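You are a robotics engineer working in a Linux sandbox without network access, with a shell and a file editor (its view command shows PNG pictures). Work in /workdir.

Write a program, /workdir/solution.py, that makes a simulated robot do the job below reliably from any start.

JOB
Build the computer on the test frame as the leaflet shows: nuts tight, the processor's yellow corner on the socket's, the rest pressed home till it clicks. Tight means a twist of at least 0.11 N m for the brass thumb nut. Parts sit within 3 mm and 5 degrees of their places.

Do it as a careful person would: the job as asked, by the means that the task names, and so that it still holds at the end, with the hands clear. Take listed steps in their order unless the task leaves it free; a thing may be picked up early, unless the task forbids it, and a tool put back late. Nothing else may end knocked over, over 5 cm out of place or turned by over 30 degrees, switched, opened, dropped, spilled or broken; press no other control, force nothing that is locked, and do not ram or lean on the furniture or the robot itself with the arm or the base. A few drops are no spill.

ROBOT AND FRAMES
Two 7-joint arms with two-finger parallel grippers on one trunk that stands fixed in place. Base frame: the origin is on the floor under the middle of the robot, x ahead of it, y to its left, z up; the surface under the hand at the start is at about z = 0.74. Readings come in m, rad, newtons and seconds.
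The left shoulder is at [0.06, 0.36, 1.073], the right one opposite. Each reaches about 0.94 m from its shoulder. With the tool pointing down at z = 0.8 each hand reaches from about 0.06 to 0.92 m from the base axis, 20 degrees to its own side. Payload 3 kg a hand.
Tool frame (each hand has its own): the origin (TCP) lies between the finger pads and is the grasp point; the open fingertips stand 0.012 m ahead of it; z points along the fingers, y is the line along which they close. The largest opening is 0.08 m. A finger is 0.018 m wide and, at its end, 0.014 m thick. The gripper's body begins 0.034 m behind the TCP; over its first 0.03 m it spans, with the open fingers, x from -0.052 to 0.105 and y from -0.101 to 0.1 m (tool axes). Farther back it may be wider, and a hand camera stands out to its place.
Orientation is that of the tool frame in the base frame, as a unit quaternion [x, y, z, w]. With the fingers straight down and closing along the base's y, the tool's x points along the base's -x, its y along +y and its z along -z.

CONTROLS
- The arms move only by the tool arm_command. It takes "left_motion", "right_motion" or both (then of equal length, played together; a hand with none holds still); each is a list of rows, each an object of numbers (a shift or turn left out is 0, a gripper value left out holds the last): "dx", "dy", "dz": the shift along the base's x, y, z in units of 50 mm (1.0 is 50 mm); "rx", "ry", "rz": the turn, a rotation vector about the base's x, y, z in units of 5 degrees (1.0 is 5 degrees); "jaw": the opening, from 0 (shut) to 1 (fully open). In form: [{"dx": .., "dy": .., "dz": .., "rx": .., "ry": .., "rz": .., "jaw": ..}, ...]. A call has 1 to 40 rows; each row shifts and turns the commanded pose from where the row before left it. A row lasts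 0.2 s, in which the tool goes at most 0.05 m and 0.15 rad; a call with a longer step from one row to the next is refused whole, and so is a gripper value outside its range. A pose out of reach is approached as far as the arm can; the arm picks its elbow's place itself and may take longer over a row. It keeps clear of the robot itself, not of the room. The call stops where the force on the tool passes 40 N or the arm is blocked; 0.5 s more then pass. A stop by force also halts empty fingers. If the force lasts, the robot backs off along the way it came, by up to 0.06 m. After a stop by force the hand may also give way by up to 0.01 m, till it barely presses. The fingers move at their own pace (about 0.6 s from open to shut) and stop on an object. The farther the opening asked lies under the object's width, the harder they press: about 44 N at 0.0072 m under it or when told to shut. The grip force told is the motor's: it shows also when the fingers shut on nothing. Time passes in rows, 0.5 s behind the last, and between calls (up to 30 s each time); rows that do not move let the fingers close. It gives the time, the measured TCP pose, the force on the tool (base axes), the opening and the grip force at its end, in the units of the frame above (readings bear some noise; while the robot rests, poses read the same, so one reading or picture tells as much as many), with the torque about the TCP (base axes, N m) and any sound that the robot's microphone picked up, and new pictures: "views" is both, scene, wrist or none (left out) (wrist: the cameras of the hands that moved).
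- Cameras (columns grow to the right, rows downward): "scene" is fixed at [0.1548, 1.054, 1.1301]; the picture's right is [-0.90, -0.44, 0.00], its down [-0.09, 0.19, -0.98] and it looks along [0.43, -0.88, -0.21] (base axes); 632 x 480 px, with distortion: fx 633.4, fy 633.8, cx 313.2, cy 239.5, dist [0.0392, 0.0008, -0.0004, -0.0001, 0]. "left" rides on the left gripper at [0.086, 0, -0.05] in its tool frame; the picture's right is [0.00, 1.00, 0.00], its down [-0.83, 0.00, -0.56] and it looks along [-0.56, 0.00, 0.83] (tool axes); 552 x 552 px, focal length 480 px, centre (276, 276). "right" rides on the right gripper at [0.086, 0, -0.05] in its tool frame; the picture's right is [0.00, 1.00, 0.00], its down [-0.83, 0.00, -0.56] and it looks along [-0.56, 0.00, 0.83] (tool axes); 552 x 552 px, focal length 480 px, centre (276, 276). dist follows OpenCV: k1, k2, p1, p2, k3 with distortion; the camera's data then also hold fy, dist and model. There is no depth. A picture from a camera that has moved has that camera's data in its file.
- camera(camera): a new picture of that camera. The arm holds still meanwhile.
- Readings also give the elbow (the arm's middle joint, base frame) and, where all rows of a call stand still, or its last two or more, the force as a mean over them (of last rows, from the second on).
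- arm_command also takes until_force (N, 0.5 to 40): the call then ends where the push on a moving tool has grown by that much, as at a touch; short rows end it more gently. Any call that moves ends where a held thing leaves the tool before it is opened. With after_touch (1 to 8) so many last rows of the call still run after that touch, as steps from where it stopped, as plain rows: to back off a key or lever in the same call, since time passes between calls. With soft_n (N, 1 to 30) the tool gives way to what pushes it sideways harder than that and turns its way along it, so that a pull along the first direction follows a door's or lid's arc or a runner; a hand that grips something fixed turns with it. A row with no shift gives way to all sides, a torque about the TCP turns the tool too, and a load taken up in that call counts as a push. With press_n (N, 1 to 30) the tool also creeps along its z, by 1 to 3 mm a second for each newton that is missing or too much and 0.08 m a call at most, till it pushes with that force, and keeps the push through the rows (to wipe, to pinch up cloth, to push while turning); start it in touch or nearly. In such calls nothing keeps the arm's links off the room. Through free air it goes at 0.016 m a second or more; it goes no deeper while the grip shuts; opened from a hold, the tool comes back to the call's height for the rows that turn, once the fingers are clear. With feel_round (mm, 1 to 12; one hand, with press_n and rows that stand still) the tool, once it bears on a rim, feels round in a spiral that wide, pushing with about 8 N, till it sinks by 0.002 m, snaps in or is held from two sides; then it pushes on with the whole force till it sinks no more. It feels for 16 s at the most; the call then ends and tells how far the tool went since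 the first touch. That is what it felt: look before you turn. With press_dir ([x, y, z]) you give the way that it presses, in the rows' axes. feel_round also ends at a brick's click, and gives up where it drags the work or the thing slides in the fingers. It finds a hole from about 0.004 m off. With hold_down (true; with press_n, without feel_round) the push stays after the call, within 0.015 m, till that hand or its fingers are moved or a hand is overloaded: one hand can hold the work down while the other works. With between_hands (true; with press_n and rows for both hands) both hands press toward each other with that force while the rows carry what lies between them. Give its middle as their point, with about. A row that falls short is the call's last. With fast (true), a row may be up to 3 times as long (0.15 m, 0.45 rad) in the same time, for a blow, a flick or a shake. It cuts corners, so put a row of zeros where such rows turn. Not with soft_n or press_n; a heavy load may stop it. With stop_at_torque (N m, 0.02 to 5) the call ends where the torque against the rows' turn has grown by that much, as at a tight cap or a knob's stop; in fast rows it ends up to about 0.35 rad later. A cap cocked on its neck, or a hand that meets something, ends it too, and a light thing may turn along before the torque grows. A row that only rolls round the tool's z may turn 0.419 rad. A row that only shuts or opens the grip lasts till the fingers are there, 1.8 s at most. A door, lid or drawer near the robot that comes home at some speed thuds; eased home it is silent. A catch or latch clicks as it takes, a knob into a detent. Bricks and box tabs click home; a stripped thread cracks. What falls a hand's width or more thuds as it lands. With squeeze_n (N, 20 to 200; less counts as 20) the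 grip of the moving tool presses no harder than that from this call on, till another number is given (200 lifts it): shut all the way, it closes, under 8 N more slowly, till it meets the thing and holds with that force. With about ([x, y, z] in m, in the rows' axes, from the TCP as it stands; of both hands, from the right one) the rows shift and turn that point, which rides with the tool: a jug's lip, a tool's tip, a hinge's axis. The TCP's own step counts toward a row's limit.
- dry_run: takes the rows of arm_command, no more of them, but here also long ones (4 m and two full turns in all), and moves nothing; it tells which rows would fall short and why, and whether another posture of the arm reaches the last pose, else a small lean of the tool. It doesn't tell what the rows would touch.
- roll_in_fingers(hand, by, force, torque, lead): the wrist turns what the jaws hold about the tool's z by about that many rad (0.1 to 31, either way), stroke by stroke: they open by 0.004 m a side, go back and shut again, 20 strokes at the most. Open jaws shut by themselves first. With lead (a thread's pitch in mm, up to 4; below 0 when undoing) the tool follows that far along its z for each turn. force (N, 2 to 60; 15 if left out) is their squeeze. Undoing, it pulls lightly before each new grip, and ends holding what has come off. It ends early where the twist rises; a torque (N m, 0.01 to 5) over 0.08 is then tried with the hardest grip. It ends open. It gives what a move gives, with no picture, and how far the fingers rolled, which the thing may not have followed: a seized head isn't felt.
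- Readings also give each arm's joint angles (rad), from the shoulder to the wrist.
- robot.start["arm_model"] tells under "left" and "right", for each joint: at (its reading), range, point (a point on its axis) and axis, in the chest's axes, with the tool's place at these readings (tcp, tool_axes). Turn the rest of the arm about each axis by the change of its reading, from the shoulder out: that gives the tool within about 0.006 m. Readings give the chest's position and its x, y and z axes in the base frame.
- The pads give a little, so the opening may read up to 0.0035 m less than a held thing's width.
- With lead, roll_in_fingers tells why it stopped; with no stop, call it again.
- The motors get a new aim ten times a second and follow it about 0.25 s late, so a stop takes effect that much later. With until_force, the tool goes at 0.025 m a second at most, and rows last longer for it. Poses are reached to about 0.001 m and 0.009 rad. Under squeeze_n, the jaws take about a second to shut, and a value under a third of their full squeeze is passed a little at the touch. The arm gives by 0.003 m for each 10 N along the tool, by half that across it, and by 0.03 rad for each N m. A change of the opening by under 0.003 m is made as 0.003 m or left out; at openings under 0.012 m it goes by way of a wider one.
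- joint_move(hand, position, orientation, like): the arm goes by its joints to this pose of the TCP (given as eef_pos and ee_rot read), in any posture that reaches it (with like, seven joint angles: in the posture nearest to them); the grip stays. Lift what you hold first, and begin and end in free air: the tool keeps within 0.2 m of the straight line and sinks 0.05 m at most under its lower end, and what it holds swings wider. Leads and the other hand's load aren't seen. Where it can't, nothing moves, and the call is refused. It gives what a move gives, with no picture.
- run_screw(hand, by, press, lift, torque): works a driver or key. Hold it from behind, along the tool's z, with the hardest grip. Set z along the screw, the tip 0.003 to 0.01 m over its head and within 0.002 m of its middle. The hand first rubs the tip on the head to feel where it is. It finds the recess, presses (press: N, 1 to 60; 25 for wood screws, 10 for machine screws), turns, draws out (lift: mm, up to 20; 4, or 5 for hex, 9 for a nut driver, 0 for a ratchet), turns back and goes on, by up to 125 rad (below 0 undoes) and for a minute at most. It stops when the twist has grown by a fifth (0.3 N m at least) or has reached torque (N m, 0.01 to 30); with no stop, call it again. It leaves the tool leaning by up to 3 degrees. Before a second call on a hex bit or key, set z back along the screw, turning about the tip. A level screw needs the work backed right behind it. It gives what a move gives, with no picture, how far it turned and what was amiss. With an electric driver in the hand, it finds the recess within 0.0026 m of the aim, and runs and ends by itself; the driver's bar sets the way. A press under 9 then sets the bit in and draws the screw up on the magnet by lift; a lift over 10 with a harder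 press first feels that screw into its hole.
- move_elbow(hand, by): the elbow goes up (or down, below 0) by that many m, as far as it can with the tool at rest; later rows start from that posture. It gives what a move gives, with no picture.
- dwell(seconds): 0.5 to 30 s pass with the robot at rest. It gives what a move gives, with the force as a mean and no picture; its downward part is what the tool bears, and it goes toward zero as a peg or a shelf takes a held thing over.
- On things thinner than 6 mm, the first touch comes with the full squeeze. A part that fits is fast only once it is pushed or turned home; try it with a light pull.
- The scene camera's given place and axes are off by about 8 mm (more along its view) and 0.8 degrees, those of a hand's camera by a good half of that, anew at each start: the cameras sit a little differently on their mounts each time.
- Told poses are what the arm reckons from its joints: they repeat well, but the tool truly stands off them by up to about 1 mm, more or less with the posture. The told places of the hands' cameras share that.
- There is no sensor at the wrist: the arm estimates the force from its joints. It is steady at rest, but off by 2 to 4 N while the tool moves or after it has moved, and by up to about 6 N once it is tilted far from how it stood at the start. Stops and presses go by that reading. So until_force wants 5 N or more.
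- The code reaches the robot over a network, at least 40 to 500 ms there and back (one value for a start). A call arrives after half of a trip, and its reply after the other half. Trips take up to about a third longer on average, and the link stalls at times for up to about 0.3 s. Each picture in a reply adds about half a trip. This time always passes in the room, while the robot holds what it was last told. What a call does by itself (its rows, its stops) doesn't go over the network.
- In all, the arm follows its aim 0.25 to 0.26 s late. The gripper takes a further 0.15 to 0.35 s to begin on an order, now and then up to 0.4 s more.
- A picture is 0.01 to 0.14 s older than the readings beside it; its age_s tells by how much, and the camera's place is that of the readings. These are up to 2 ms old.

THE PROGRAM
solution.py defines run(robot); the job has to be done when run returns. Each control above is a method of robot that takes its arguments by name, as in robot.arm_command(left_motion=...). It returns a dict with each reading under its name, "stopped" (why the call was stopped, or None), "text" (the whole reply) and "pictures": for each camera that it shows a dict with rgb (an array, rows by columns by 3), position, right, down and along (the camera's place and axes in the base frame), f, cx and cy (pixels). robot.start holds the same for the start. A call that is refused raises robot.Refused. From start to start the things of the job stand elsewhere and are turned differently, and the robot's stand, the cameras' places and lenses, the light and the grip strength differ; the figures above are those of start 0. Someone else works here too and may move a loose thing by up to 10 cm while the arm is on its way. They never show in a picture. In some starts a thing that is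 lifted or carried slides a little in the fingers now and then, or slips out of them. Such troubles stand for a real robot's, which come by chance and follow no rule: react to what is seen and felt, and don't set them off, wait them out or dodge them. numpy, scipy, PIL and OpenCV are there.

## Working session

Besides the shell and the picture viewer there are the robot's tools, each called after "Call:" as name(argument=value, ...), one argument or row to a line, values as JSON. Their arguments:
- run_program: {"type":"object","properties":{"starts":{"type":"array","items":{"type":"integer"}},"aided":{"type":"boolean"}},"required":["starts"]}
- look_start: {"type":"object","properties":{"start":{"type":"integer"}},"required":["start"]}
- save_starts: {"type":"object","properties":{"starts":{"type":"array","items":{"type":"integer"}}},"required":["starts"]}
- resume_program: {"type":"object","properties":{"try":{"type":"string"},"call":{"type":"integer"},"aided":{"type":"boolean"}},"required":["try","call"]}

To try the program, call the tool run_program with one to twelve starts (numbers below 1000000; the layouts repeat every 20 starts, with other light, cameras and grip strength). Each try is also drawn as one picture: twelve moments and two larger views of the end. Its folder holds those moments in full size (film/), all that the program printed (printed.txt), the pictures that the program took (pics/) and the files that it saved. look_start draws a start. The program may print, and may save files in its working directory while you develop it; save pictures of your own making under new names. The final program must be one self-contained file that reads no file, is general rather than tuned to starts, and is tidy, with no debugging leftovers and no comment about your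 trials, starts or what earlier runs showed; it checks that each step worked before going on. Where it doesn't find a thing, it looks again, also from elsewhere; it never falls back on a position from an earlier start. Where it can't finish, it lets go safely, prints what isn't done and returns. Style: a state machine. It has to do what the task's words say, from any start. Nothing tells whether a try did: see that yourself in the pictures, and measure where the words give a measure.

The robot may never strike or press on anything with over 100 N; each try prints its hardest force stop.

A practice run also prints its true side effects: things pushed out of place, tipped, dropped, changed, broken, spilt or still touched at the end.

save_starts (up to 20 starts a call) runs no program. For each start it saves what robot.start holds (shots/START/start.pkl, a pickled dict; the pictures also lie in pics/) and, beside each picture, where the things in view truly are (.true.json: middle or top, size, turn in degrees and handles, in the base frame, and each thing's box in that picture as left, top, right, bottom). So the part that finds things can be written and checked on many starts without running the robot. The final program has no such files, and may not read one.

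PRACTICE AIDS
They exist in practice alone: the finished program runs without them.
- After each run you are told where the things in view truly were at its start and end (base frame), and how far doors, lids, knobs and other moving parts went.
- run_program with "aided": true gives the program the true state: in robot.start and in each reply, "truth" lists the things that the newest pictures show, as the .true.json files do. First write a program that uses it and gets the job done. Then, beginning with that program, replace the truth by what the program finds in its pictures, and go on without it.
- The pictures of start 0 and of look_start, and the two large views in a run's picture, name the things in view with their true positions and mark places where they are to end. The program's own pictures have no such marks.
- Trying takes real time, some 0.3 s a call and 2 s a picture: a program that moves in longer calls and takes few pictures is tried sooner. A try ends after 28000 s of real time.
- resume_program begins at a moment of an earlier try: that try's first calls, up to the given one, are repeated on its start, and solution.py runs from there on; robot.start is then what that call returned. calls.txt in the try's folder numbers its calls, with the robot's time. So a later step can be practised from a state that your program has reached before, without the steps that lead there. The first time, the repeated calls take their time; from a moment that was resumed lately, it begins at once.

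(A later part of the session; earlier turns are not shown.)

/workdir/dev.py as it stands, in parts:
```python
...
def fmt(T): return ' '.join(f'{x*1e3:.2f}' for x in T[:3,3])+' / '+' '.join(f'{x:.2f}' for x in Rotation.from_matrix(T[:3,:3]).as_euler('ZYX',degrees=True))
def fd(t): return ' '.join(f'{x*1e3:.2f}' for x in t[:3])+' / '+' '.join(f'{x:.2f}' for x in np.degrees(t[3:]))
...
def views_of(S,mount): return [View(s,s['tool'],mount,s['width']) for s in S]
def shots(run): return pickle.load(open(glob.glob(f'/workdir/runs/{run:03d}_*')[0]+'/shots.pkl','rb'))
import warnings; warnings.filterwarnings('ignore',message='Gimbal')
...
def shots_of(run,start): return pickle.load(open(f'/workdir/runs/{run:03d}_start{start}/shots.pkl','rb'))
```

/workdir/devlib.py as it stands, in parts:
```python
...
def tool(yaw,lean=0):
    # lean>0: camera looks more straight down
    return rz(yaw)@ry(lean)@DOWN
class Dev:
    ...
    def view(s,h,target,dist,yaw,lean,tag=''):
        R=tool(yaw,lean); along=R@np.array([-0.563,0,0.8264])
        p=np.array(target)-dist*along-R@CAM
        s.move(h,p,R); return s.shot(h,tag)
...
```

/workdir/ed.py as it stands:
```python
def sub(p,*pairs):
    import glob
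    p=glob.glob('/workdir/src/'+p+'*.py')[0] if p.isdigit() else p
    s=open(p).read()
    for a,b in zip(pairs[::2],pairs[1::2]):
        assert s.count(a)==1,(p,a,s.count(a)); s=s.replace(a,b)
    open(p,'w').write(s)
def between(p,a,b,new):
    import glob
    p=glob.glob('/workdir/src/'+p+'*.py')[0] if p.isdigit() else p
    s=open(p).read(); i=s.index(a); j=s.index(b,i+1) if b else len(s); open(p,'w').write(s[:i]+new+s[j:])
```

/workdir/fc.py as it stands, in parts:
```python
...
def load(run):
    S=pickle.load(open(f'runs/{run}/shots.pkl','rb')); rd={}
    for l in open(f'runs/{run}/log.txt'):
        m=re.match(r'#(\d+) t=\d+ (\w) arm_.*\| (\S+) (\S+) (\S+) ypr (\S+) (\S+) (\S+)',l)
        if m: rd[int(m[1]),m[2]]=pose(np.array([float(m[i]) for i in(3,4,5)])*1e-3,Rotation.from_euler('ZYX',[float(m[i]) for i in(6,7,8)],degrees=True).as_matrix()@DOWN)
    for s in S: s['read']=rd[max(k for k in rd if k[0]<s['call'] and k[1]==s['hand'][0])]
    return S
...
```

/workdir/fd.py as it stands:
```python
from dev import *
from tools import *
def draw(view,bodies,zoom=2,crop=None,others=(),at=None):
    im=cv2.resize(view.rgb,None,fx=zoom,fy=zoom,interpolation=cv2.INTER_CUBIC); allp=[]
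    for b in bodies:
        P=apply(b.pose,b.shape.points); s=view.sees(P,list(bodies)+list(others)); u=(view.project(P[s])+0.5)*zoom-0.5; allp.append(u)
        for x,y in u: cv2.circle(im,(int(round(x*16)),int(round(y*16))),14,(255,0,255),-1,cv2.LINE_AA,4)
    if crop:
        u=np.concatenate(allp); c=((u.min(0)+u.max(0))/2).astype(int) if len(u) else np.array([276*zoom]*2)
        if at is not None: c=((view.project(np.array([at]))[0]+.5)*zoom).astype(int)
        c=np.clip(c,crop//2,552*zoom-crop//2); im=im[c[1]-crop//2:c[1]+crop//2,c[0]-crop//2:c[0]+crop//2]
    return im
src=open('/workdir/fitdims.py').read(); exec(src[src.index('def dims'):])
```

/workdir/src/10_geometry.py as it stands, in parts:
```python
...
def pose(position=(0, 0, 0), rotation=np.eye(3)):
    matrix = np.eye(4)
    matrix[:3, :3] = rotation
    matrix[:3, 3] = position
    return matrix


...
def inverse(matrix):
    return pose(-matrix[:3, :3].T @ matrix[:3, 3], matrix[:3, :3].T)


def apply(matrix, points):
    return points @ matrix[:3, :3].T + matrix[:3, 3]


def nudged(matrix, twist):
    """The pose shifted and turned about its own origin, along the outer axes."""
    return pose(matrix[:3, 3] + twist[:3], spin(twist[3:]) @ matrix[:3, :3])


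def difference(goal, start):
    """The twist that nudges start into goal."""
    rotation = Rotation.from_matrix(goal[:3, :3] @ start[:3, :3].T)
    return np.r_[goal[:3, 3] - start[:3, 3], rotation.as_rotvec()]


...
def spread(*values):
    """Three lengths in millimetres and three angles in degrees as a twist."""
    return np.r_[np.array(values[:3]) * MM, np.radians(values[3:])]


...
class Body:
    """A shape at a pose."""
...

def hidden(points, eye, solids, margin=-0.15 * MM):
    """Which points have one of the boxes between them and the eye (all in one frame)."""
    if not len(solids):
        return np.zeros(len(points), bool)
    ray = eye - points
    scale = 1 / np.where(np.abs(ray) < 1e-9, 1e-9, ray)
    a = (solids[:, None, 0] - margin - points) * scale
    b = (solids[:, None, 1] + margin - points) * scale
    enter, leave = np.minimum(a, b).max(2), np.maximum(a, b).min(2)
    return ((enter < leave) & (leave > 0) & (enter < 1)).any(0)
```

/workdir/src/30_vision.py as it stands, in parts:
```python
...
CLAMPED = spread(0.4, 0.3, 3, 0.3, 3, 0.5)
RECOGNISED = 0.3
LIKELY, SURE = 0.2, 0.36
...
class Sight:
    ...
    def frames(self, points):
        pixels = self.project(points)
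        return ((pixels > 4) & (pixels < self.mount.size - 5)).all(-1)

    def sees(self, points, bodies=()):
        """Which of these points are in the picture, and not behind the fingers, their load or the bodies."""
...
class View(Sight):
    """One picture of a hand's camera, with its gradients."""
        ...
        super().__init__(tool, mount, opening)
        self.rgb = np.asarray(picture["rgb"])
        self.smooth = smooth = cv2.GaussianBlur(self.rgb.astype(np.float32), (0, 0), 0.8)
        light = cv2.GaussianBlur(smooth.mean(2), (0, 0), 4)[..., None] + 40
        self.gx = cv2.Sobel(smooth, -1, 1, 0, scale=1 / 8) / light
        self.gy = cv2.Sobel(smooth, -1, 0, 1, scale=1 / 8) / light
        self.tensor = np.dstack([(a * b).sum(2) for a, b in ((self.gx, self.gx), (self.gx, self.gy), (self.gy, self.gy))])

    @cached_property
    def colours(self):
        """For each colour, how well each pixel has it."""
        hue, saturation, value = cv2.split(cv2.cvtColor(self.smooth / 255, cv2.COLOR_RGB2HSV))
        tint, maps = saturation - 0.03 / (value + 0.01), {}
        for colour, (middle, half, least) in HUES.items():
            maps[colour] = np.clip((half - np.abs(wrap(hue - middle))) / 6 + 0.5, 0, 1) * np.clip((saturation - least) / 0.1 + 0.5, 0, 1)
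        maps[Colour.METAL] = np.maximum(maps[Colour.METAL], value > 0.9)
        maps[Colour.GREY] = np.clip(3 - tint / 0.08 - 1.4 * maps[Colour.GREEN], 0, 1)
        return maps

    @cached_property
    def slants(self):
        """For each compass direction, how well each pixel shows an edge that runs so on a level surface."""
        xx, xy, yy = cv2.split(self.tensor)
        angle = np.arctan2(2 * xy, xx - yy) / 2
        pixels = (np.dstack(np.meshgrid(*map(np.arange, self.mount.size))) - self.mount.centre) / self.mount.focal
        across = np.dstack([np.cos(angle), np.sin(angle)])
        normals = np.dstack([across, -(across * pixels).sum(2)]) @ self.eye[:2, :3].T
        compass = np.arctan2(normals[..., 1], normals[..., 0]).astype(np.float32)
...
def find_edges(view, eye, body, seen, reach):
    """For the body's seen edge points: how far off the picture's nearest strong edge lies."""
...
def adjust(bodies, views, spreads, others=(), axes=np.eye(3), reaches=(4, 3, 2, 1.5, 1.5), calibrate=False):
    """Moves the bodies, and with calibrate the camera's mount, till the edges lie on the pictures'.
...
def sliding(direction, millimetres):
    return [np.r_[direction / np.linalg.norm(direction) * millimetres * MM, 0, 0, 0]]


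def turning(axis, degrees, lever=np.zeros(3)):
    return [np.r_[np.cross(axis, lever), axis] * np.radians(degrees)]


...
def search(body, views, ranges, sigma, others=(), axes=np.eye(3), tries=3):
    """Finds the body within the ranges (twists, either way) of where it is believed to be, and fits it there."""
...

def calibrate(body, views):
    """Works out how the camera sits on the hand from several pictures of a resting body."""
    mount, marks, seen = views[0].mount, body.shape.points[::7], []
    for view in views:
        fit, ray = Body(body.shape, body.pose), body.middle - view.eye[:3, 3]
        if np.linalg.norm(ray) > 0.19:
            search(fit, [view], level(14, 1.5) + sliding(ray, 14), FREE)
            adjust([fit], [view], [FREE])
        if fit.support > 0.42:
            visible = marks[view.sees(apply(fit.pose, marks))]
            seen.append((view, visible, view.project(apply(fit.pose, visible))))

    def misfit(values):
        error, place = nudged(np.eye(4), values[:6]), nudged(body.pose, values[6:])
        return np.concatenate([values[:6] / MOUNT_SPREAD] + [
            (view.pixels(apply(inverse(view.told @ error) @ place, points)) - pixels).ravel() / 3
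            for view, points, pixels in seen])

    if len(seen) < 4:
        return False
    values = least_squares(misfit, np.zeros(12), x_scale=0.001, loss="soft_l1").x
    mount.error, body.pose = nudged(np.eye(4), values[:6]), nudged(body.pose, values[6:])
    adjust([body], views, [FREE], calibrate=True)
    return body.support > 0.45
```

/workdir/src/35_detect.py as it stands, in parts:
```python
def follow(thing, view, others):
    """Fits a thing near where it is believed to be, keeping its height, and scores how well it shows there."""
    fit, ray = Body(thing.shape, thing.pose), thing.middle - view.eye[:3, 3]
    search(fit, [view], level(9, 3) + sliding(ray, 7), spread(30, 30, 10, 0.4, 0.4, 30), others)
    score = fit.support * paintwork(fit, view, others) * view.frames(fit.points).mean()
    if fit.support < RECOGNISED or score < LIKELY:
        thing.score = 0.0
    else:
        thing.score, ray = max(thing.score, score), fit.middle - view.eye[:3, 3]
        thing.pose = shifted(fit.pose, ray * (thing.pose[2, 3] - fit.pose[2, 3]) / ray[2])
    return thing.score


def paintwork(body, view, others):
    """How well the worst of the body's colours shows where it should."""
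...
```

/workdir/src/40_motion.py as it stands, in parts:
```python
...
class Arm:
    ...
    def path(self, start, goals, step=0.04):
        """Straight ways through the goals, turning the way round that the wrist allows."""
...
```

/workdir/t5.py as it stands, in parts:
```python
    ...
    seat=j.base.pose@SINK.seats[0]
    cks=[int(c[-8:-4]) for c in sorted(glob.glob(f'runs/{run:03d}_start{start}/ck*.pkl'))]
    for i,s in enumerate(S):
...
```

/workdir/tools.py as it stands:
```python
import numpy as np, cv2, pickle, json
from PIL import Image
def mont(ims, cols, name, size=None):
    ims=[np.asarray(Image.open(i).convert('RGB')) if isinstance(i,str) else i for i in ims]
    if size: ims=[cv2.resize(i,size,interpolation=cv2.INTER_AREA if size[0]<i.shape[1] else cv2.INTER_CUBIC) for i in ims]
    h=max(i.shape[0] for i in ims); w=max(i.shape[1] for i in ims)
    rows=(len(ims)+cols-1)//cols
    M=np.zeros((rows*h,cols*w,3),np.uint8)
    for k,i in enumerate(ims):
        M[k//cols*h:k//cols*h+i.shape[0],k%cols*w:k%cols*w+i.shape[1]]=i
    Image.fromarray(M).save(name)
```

```bash
cd /workdir && cat > e.py <<'E'
from ed import *
sub('35','''    score = fit.support * paintwork(fit, view, others) * view.frames(fit.points).mean()
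''','''    score = fit.support * paintwork(fit, view, others)
''','thing.score, ray = max(thing.score, score), fit','thing.score, ray = max(thing.score, score * view.frames(fit.points).mean()), fit')
sub('30','''def calibrate(body''','''def outshines(body, rival, view):
    """Whether a body meets the picture clearly better than its rival, on the edges where the two differ."""
    seen = view.sees(body.points, [body]) & view.sees(rival.points, [rival])
    if seen.sum() < 4:
        return False
    (there, _, pull, *ours), (here, _, _, *theirs) = (find_edges(view, view.eye, b, seen, 1.5) for b in (body, rival))
    differ = np.abs(((there - here) @ view.eye[:3, :3] * pull).sum(1)) > 1.5
    gain, loss = (weight / (1 + (shift / 0.7) ** 2) ** 2 for shift, weight in (ours, theirs))
    return (gain - loss)[differ].sum() > 0.2 * differ.sum() + 2


def slid(body, view):
    """The held body where it is now, if it has clearly slid or swung in the fingers; else as it was."""
    axes, best = view.tool[:3, :3], body
    drop, drift = sliding(axes[:, 2], 12), sliding(axes[:, 0], 10)
    swing = turning(axes[:, 1], 15, body.pose[:3, 3] - view.tool[:3, 3])
    for ranges, sigma in ((drop, SLIDING), (drop + swing, CLAMPED), (drop + swing + drift, CLAMPED)):
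        fit = Body(body.shape, body.pose)
        search(fit, [view], ranges, sigma, axes=axes)
        if outshines(fit, best, view):
            best = fit
    return best


def calibrate(body''','RECOGNISED = 0.3','SLIDING = spread(0.1, 0.1, 3, 0.1, 0.1, 0.1)\nRECOGNISED = 0.3')
E
python3 e.py; cat > mkheld.py <<'E'
from dev import *
import os
D=[]
for d in sorted(glob.glob('runs/02[6-9]_*')+glob.glob('runs/030_*')):
    run,start=int(d[5:8]),int(d.split('start')[1])
    if not os.path.exists(d+'/shots.pkl'): continue
    S=shots_of(run,start)
    for f in sorted(glob.glob(d+'/ck*.pkl')):
        c=int(f[-8:-4])
        class U(pickle.Unpickler):
            def persistent_load(s,p): return None if p[0]=='R' else (PARTS+FURNITURE)[p[1]]
        try: j,name=U(open(f,'rb')).load()
        except Exception as e: continue
        if name!='insert' or not j.arm.load: continue
        g=[s for s in S if s['call']<=c and s['hand']==j.arm.side]
        if not g or not g[-1]['tag'].startswith(('pick','hand')): continue
        later=[]
        for s in S:
            if s['call']>c:
                if not s['tag'].startswith('insert'): break
                later.append(s)
        D.append(dict(run=run,start=start,kind=PARTS.index(j.part.kind),mount=j.arm.mount,grip=j.arm.grip,hold=j.arm.hold.pose,shots=[g[-1]]+later[:4]))
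pickle.dump(D,open('held.pkl','wb'))
from collections import Counter
print(Counter(PARTS[d['kind']].name for d in D))
E
python3 mkheld.py
cat > theld.py <<'E'
from dev import *
D=pickle.load(open('held.pkl','rb')); rng=np.random.default_rng(0)
from collections import defaultdict
R=defaultdict(list)
for d in D:
    k=PARTS[d['kind']]
    if len(sys.argv)>1 and sys.argv[1] not in k.name or len(R[k.name])>=16: continue
    V=[View(s,s['tool'],d['mount'],s['width']) for s in d['shots']]
    b=Body(k.shape,V[0].tool@d['grip']); adjust([b],V[:1],[CLAMPED],axes=V[0].tool[:3,:3]); g=inverse(V[0].tool)@b.pose
    for v in V[1:]:
        t=time.time(); b0=Body(k.shape,v.tool@g); o=slid(b0,v); t=time.time()-t
        fa=o is not b0
        if fa: print('FALSE?',k.name,d['run'],d['start'],fd(difference(inverse(v.tool)@o.pose@d['hold'],g@d['hold'])))
        errs=[]
        for tw in (spread(0,0,-3,0,0,0),spread(0,0,-2,0,rng.choice([-5,5]),0)):
            b1=Body(k.shape,v.tool@nudged(np.eye(4),tw)@g); o=slid(b1,v)
            e=np.abs(apply(inverse(v.tool),o.points)-apply(g,k.shape.points)).max(0)*1e3; errs+=[e[0],e[2]]
        R[k.name].append([fa,t,*errs])
np.set_printoptions(precision=1,suppress=True,linewidth=200)
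for n,r in R.items():
    r=np.array(r,float); print(n,len(r),'false',r[:,0].sum(),'time',r[:,1].mean().round(1),'med',np.median(r[:,2:],0),'max',r[:,2:].max(0))
E
time python3 theld.py
```

```text
Counter({'mainboard': 14, 'memory module': 9, 'processor': 7, 'chipset cooler': 5, 'heat sink': 5, 'fan': 5, 'power module': 4})
FALSE? mainboard 27 24 0.13 -0.02 0.18 / -0.07 -0.02 -0.02
FALSE? mainboard 27 24 0.10 -0.03 0.22 / -0.08 -0.02 -0.02
FALSE? mainboard 29 27 0.19 -0.01 0.16 / -0.04 -0.55 -0.11
FALSE? processor 29 27 -0.80 0.05 0.29 / 0.07 -0.12 -0.13
FALSE? processor 29 27 -0.42 0.04 0.03 / -0.07 0.27 -0.07
FALSE? heat sink 29 27 0.09 0.01 0.78 / 0.05 2.41 0.02
FALSE? heat sink 29 27 0.11 0.03 0.71 / 0.04 2.32 0.01
FALSE? power module 29 27 0.02 -0.08 1.82 / -0.02 -0.00 -0.03
FALSE? power module 29 27 0.87 -0.11 0.65 / -0.05 -1.65 -0.05
FALSE? memory module 29 27 -0.01 -0.14 1.30 / -0.07 0.01 -0.04
FALSE? memory module 29 27 -0.01 -0.14 1.18 / -0.06 0.01 -0.02
FALSE? memory module 29 27 -0.01 -0.13 0.64 / -0.06 0.00 -0.04
FALSE? memory module 29 27 -5.59 -0.16 1.93 / -0.07 1.29 0.00
FALSE? memory module 29 27 0.59 0.09 -1.28 / 0.14 4.50 -0.07
FALSE? memory module 29 27 0.61 0.08 -1.26 / 0.09 4.51 -0.05
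FALSE? processor 29 30 1.66 0.00 -0.11 / -0.19 -1.95 -0.03
FALSE? power module 29 30 0.72 -0.06 -0.60 / -0.06 -3.74 0.04
FALSE? memory module 29 30 0.29 -0.07 -9.97 / -0.05 -1.48 -0.10
FALSE? memory module 29 30 -2.15 -0.17 -6.77 / -0.15 9.88 0.09
FALSE? memory module 29 30 -0.03 0.09 -1.95 / 0.03 0.01 -0.06
FALSE? memory module 29 30 0.71 0.10 3.47 / 0.01 12.06 -0.06
FALSE? memory module 29 30 0.88 -0.08 0.84 / -0.03 15.81 0.04
FALSE? memory module 29 30 -3.92 -0.05 2.72 / -0.07 14.46 -0.13
FALSE? processor 29 34 0.28 -0.08 0.27 / -0.03 -1.14 -0.07
FALSE? heat sink 29 34 0.23 0.04 -0.04 / -0.04 -0.26 -0.03
FALSE? heat sink 29 34 0.21 0.03 -0.03 / -0.03 -0.25 -0.02
FALSE? power module 29 34 -2.80 0.15 3.31 / 0.16 1.89 0.17
FALSE? power module 29 34 -2.64 0.11 3.21 / 0.09 2.37 0.37
FALSE? memory module 29 34 -0.04 0.14 -1.08 / 0.00 -3.63 -0.20
FALSE? memory module 29 34 -0.13 0.26 -0.79 / 0.04 -3.60 -0.24
FALSE? memory module 29 34 -0.03 0.05 -3.50 / 0.01 0.01 -0.05
FALSE? memory module 29 34 -0.01 0.07 -3.49 / 0.01 -0.00 -0.09
FALSE? heat sink 30 35 0.10 0.00 0.73 / 0.08 2.13 0.02
FALSE? heat sink 30 35 0.09 0.05 0.59 / 0.04 1.92 -0.05
FALSE? power module 30 36 0.22 0.06 -0.24 / 0.03 0.65 0.44
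FALSE? power module 30 36 0.23 0.07 -0.32 / 0.01 0.71 0.43
mainboard 16 false 3.0 time 1.8 med [0.1 0.2 0.3 0.6] max [0.3 1.4 0.7 1.2]
processor 12 false 4.0 time 0.3 med [0.  0.1 0.2 0.2] max [0.1 0.3 1.  4.1]
chipset cooler 10 false 0.0 time 0.3 med [0.  0.  0.3 0.2] max [0.  0.1 0.5 0.3]
heat sink 10 false 6.0 time 0.6 med [0.  0.1 0.5 0.2] max [7.8 1.9 6.5 3.4]
fan 10 false 0.0 time 0.6 med [0.  0.  0.1 0.1] max [0.1 0.  0.2 0.1]
power module 8 false 7.0 time 0.2 med [0.8 1.6 1.  1.7] max [3.2 4.4 2.8 4.2]
memory module 18 false 16.0 time 0.6 med [0.  3.5 2.9 7.1] max [ 9.5 25.8 10.7 26.3]
real	3m11.888s
user	3m44.945s
sys	0m5.401s
```

```bash
cd /workdir && cat > t.py <<'E'
from fd import *
D=pickle.load(open('held.pkl','rb')); ims=[]
for d in D:
    k=PARTS[d['kind']]
    if k is not MEMORY: continue
    V=[View(s,s['tool'],d['mount'],s['width']) for s in d['shots']]
    b=Body(k.shape,V[0].tool@d['grip']); adjust([b],V[:1],[CLAMPED],axes=V[0].tool[:3,:3]); g=inverse(V[0].tool)@b.pose
    print(d['run'],d['start'],fmt(d['hold']),len(V),fd(difference(g@d['hold'],np.eye(4))),b.support)
    ims.append(np.hstack([draw(v,[Body(k.shape,v.tool@g)],1)[:,216:336] for v in V[:3]]))
mont(ims,5,'m.png')
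E
python3 t.py
```

```text
29 27 0.00 -30.00 36.00 / -90.00 0.00 180.00 3 -0.10 0.19 -0.40 / 0.35 0.45 -0.17 0.554153136599909
29 27 0.00 27.00 36.00 / -90.00 0.00 180.00 5 0.29 0.22 0.90 / 0.09 -0.17 0.05 0.6891171029720323
29 27 0.00 27.00 36.00 / 90.00 0.00 180.00 3 0.92 -0.00 -0.25 / 0.30 -0.93 -0.31 0.27118248434219067
29 30 0.00 -30.00 36.00 / -90.00 0.00 180.00 3 0.23 0.12 -0.05 / 0.15 -0.24 -0.04 0.3717246963909491
29 30 0.00 -30.00 36.00 / 90.00 0.00 180.00 5 0.76 0.11 0.66 / -0.08 -2.20 -0.61 0.4055439877949367
29 34 0.00 -30.00 36.00 / 90.00 0.00 180.00 5 -0.59 -0.14 2.37 / -0.04 1.13 -0.02 0.332003401090192
29 34 0.00 -30.00 36.00 / 90.00 0.00 180.00 5 -0.25 -0.05 3.76 / 0.10 0.12 0.33 0.3767220850008735
30 36 0.00 -30.00 31.00 / -90.00 0.00 180.00 5 0.30 -0.10 -0.99 / -0.28 0.04 0.22 0.5123405435081863
30 36 0.00 -30.00 31.00 / -90.00 0.00 180.00 3 -0.11 0.46 -0.83 / 0.34 -0.25 -0.21 0.41569548976087806
```

View /workdir/m.png

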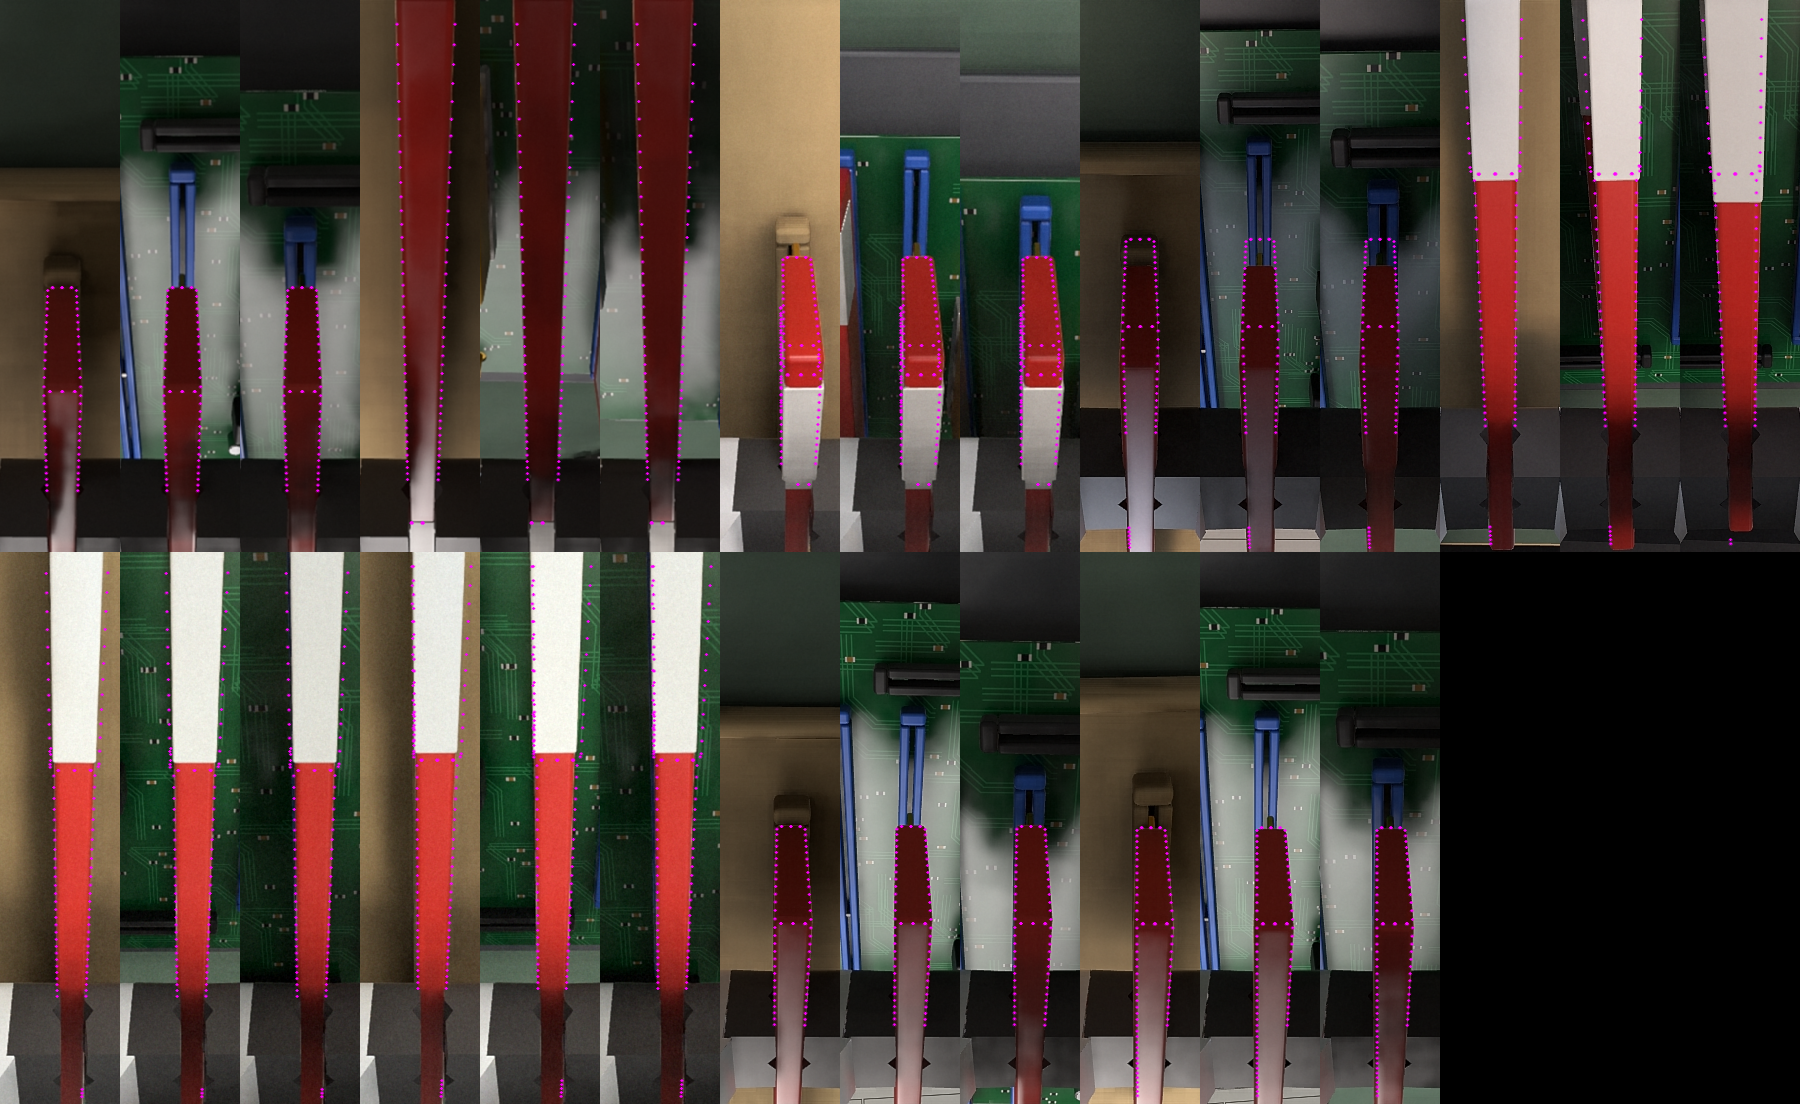

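```bash
cd /workdir && cat > t.py <<'E'
from fd import *
D=pickle.load(open('held.pkl','rb')); ims=[]
for d in D:
    k=PARTS[d['kind']]
    if (k,d['run'],d['start']) not in ((SINK,30,35),(POWER,29,34),(POWER,29,30),(PROCESSOR,29,30)): continue
    V=[View(s,s['tool'],d['mount'],s['width']) for s in d['shots']]
    b=Body(k.shape,V[0].tool@d['grip']); adjust([b],V[:1],[CLAMPED],axes=V[0].tool[:3,:3]); g=inverse(V[0].tool)@b.pose
    print(d['run'],d['start'],fmt(d['hold']),len(V),fd(difference(g@d['hold'],np.eye(4))),b.support)
    b1=Body(k.shape,V[1].tool@g)
    ims+=[draw(V[0],[b],2,560),draw(V[1],[b1],2,560),draw(V[1],[slid(b1,V[1])],2,560)]
mont(ims,3,'m.png',(470,470))
E
python3 t.py
```

```text
29 30 0.00 0.00 12.40 / 180.00 0.00 180.00 1 -0.23 0.27 0.05 / -0.25 -0.10 0.27 0.4156076432161295Traceback (most recent call last):
  File "/workdir/t.py", line 9, in <module>
    b1=Body(k.shape,V[1].tool@g)
                    ~^^^
IndexError: list index out of range
```

View /workdir/m.png

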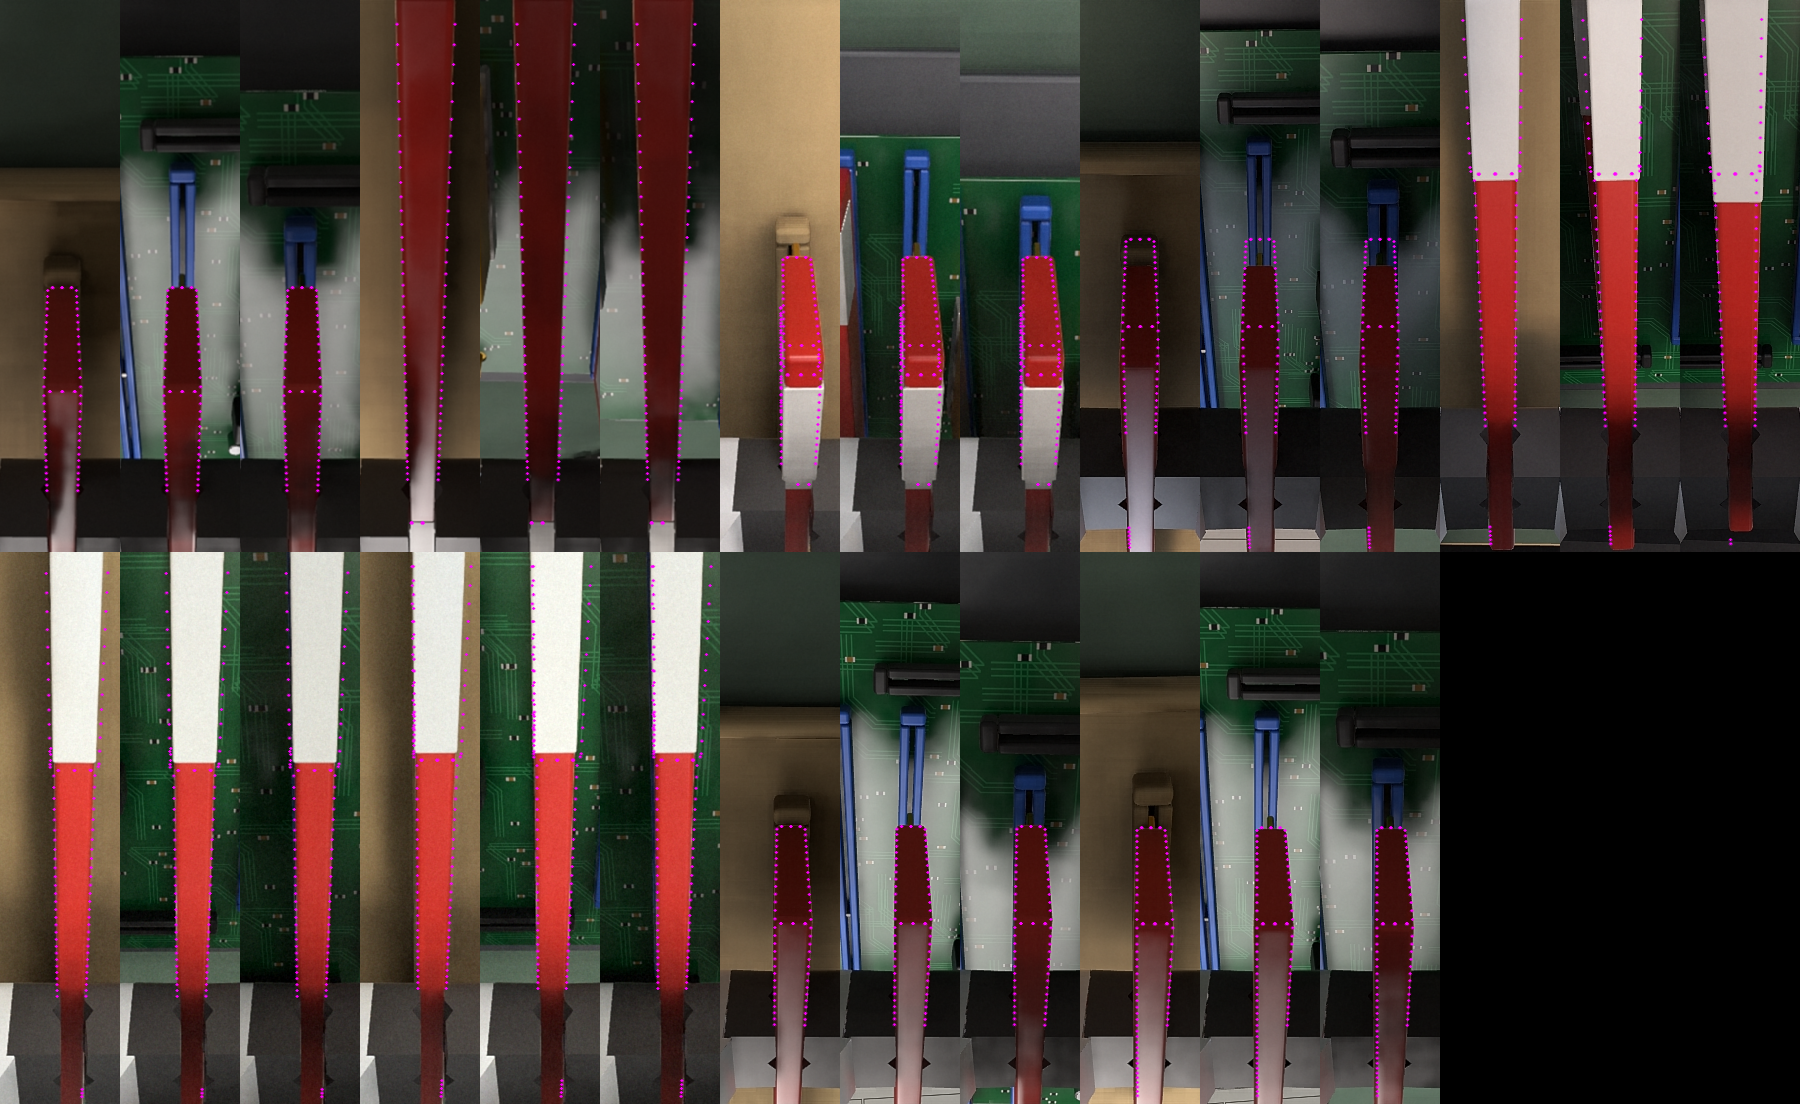

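```bash
cd /workdir && sed -i "s/^    V=\[View/    if len(d['shots'])<2: continue\n    V=[View/" t.py && sed -i "s/(470,470)/(400,400)/" t.py && python3 t.py
```

```text
29 30 0.00 0.00 12.40 / -0.00 0.00 180.00 3 -0.14 -0.07 0.03 / -0.14 -0.36 -0.29 0.5072727828299443
29 30 0.00 0.00 33.00 / -90.00 0.00 180.00 3 0.11 0.35 -0.46 / 0.01 -1.28 0.03 0.3677339493277409
29 34 0.00 0.00 33.00 / -90.00 0.00 180.00 3 0.48 -0.03 0.50 / -0.03 -0.41 -0.21 0.29044431334496335
30 35 0.00 0.00 26.00 / -0.00 0.00 180.00 3 0.71 0.10 -0.60 / 0.19 -0.20 0.14 0.25073848035521507
```

View /workdir/m.png

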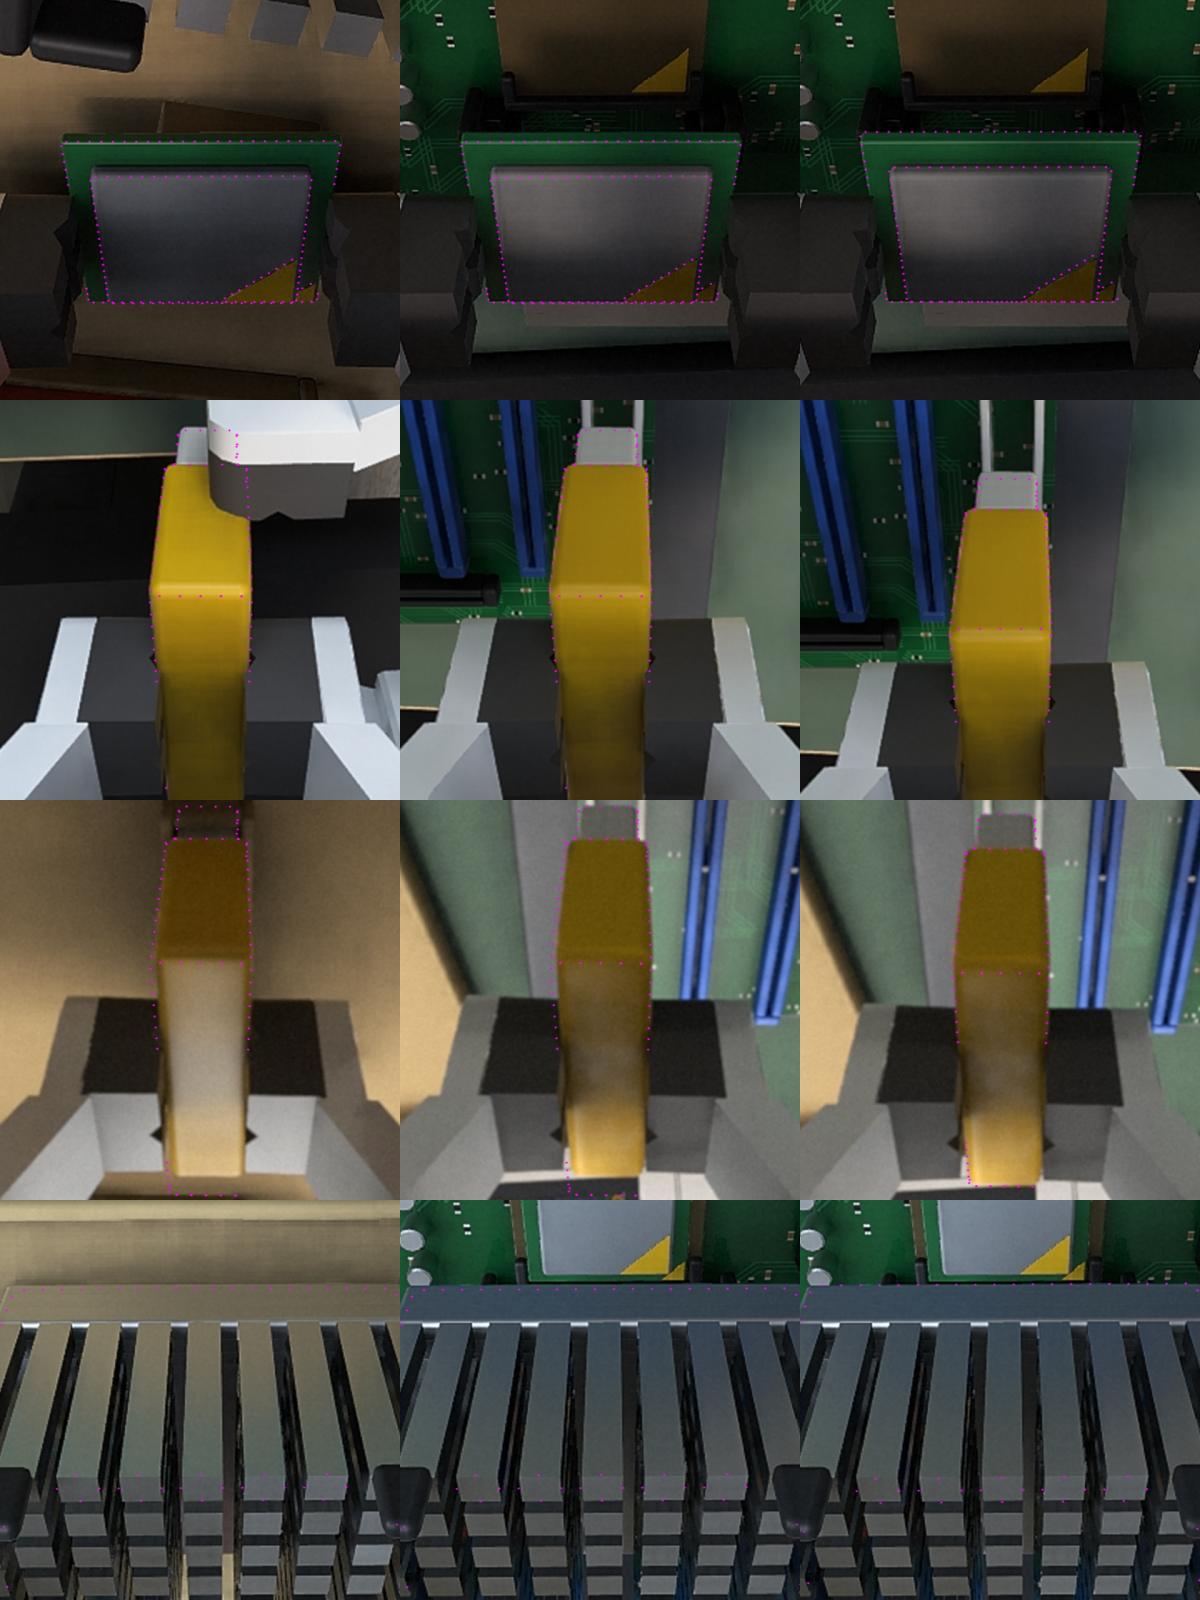

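```bash
cd /workdir && cat > e.py <<'E'
from ed import *
between('10','def hidden(',None,'''def distances(starts, rays, solids, margin):
    """How many times its length each ray goes before it meets one of the boxes (all in one frame)."""
    scale = 1 / np.where(np.abs(rays) < 1e-9, 1e-9, rays)
    a = (solids[:, None, 0] - margin - starts) * scale
    b = (solids[:, None, 1] + margin - starts) * scale
    enter, leave = np.minimum(a, b).max(2), np.maximum(a, b).min(2)
    return np.where((enter < leave) & (leave > 0), enter, np.inf).min(0)


def hidden(points, eye, solids):
    return distances(points, eye - points, solids, -0.15 * MM) < 1
''')
sub('30','''    @cached_property
    def slants(self):
        """For each compass direction, how well each pixel shows an edge that runs so on a level surface."""
        xx, xy, yy = cv2.split(self.tensor)
        angle = np.arctan2(2 * xy, xx - yy) / 2
        pixels = (np.dstack(np.meshgrid(*map(np.arange, self.mount.size))) - self.mount.centre) / self.mount.focal
        across = np.dstack([np.cos(angle), np.sin(angle)])
        normals = np.dstack([across, -(across * pixels).sum(2)]) @ self.eye[:2, :3].T
        compass = np.arctan2(normals[..., 1], normals[..., 0]).astype(np.float32)
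        strength = np.hypot(2 * xy, xx - yy) / (xx + yy + 0.04 ** 2)
        return [strength * np.maximum(np.cos(2 * (compass - np.pi * k / SLANTS)), 0) ** 2 for k in range(SLANTS)]
''','''    def edges(self):
        """For each pixel: its ray, the direction across its edge, and that edge's strength."""
        xx, xy, yy = cv2.split(self.tensor)
        angle = np.arctan2(2 * xy, xx - yy) / 2
        rays = (np.dstack(np.meshgrid(*map(np.arange, self.mount.size))) - self.mount.centre) / self.mount.focal
        return rays, np.dstack([np.cos(angle), np.sin(angle)]), np.hypot(2 * xy, xx - yy) / (xx + yy + 0.04 ** 2)

    @cached_property
    def slants(self):
        """For each compass direction, how well each pixel shows an edge that runs so on a level surface."""
        rays, across, strength = self.edges()
        normals = np.dstack([across, -(across * rays).sum(2)]) @ self.eye[:2, :3].T
        compass = np.arctan2(normals[..., 1], normals[..., 0]).astype(np.float32)
        return [strength * np.maximum(np.cos(2 * (compass - np.pi * k / SLANTS)), 0) ** 2 for k in range(SLANTS)]

    def likeness(self, body):
        """The body's shape, with the edges that this picture shows on it in place of its own."""
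        rays, across, strength = self.edges()
        ridges = cv2.Canny(*cv2.split((across * strength[..., None] * 10000).astype(np.int16)), 1500, 3000, L2gradient=True) > 0
        eye = inverse(body.pose) @ self.eye
        rays = np.c_[rays[ridges], np.ones(ridges.sum())] @ eye[:3, :3].T
        depths = distances(eye[:3, 3], rays, body.shape.solids, 0.7 * MM)
        points = eye[:3, 3] + rays * np.minimum(depths, 1)[:, None]
        kept = np.flatnonzero((depths < 1) & self.sees(apply(body.pose, points)))
        kept = kept[::len(kept) // 600 + 1]
        shape = copy(body.shape)
        shape.points, shape.tangents = points[kept], across[ridges][kept] @ [-eye[:3, 1], eye[:3, 0]]
        return shape
''')
E
python3 e.py; cat > theld.py <<'E'
from fd import *
D=pickle.load(open('held.pkl','rb')); rng=np.random.default_rng(0)
from collections import defaultdict
R=defaultdict(list); ims=[]
for d in D:
    k=PARTS[d['kind']]
    if len(sys.argv)>1 and sys.argv[1] not in k.name or len(R[k.name])>=(16 if k is not BOARD else 6) or len(d['shots'])<2: continue
    V=[View(s,s['tool'],d['mount'],s['width']) for s in d['shots'][:3]]
    g=d['grip']; L=V[0].likeness(Body(k.shape,V[0].tool@g))
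    if len(R[k.name])<4: ims.append(draw(V[1],[Body(L,V[1].tool@g)],2,700))
    for v in V[1:]:
        t=time.time(); b0=Body(L,v.tool@g); o=slid(b0,v); t=time.time()-t
        fa=o is not b0
        if fa: print('FALSE?',k.name,d['run'],d['start'],fd(difference(inverse(v.tool)@o.pose@d['hold'],g@d['hold'])))
        errs=[]
        for tw in (spread(0,0,-3,0,0,0),spread(0,0,-2,0,rng.choice([-5,5]),0)):
            b1=Body(L,v.tool@nudged(np.eye(4),tw)@g); o=slid(b1,v)
            e=np.abs(apply(inverse(v.tool)@o.pose,k.shape.points)-apply(g,k.shape.points)).max(0)*1e3; errs+=[e[0],e[2]]
        adjust([b0],[v],[CLAMPED/10],reaches=(1.5,))
        R[k.name].append([fa,t,b0.support,len(L.points),*errs])
np.set_printoptions(precision=2,suppress=True,linewidth=200)
for n,r in R.items():
    r=np.array(r,float); print(n,len(r),'false',r[:,0].sum(),'time',r[:,1].mean().round(1),'sup',r[:,2].min().round(2),np.median(r[:,2]).round(2),'n',r[:,3].min(),'med',np.median(r[:,4:],0),'max',r[:,4:].max(0))
mont(ims,5,'m.png',(380,380))
E
time python3 theld.py
```

```text
FALSE? memory module 29 27 0.81 -0.26 -0.64 / -0.42 0.26 0.38
FALSE? memory module 29 27 0.76 -0.28 -0.59 / -0.54 0.24 0.41
FALSE? memory module 29 30 -0.01 -0.06 0.13 / 0.02 0.04 0.18
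FALSE? memory module 29 34 0.19 0.09 -0.28 / -0.01 0.04 -0.18
mainboard 6 false 0.0 time 2.0 sup 0.2 0.27 n 590.0 med [0.   3.   2.85 9.56] max [0.27 3.   2.86 9.58]
processor 12 false 0.0 time 0.8 sup 0.13 0.24 n 520.0 med [0.   3.   0.97 3.67] max [0.03 3.   1.03 3.73]
chipset cooler 10 false 0.0 time 0.6 sup 0.43 0.64 n 501.0 med [0.01 0.02 0.11 0.05] max [0.04 0.03 0.26 0.19]
heat sink 10 false 0.0 time 2.7 sup 0.37 0.51 n 572.0 med [0.03 0.01 0.05 0.04] max [0.11 0.09 0.15 0.15]
fan 10 false 0.0 time 1.2 sup 0.16 0.2 n 564.0 med [0.   3.   1.86 4.24] max [0.08 3.   1.89 4.29]
power module 8 false 0.0 time 1.5 sup 0.08 0.16 n 420.0 med [0.   3.   2.97 4.36] max [0.   3.   3.01 4.37]
memory module 16 false 4.0 time 4.2 sup 0.09 0.23 n 410.0 med [0.   3.   2.78 6.37] max [ 0.88  3.    3.02 10.65]
real	8m19.199s
user	9m18.066s
sys	0m7.072s
```

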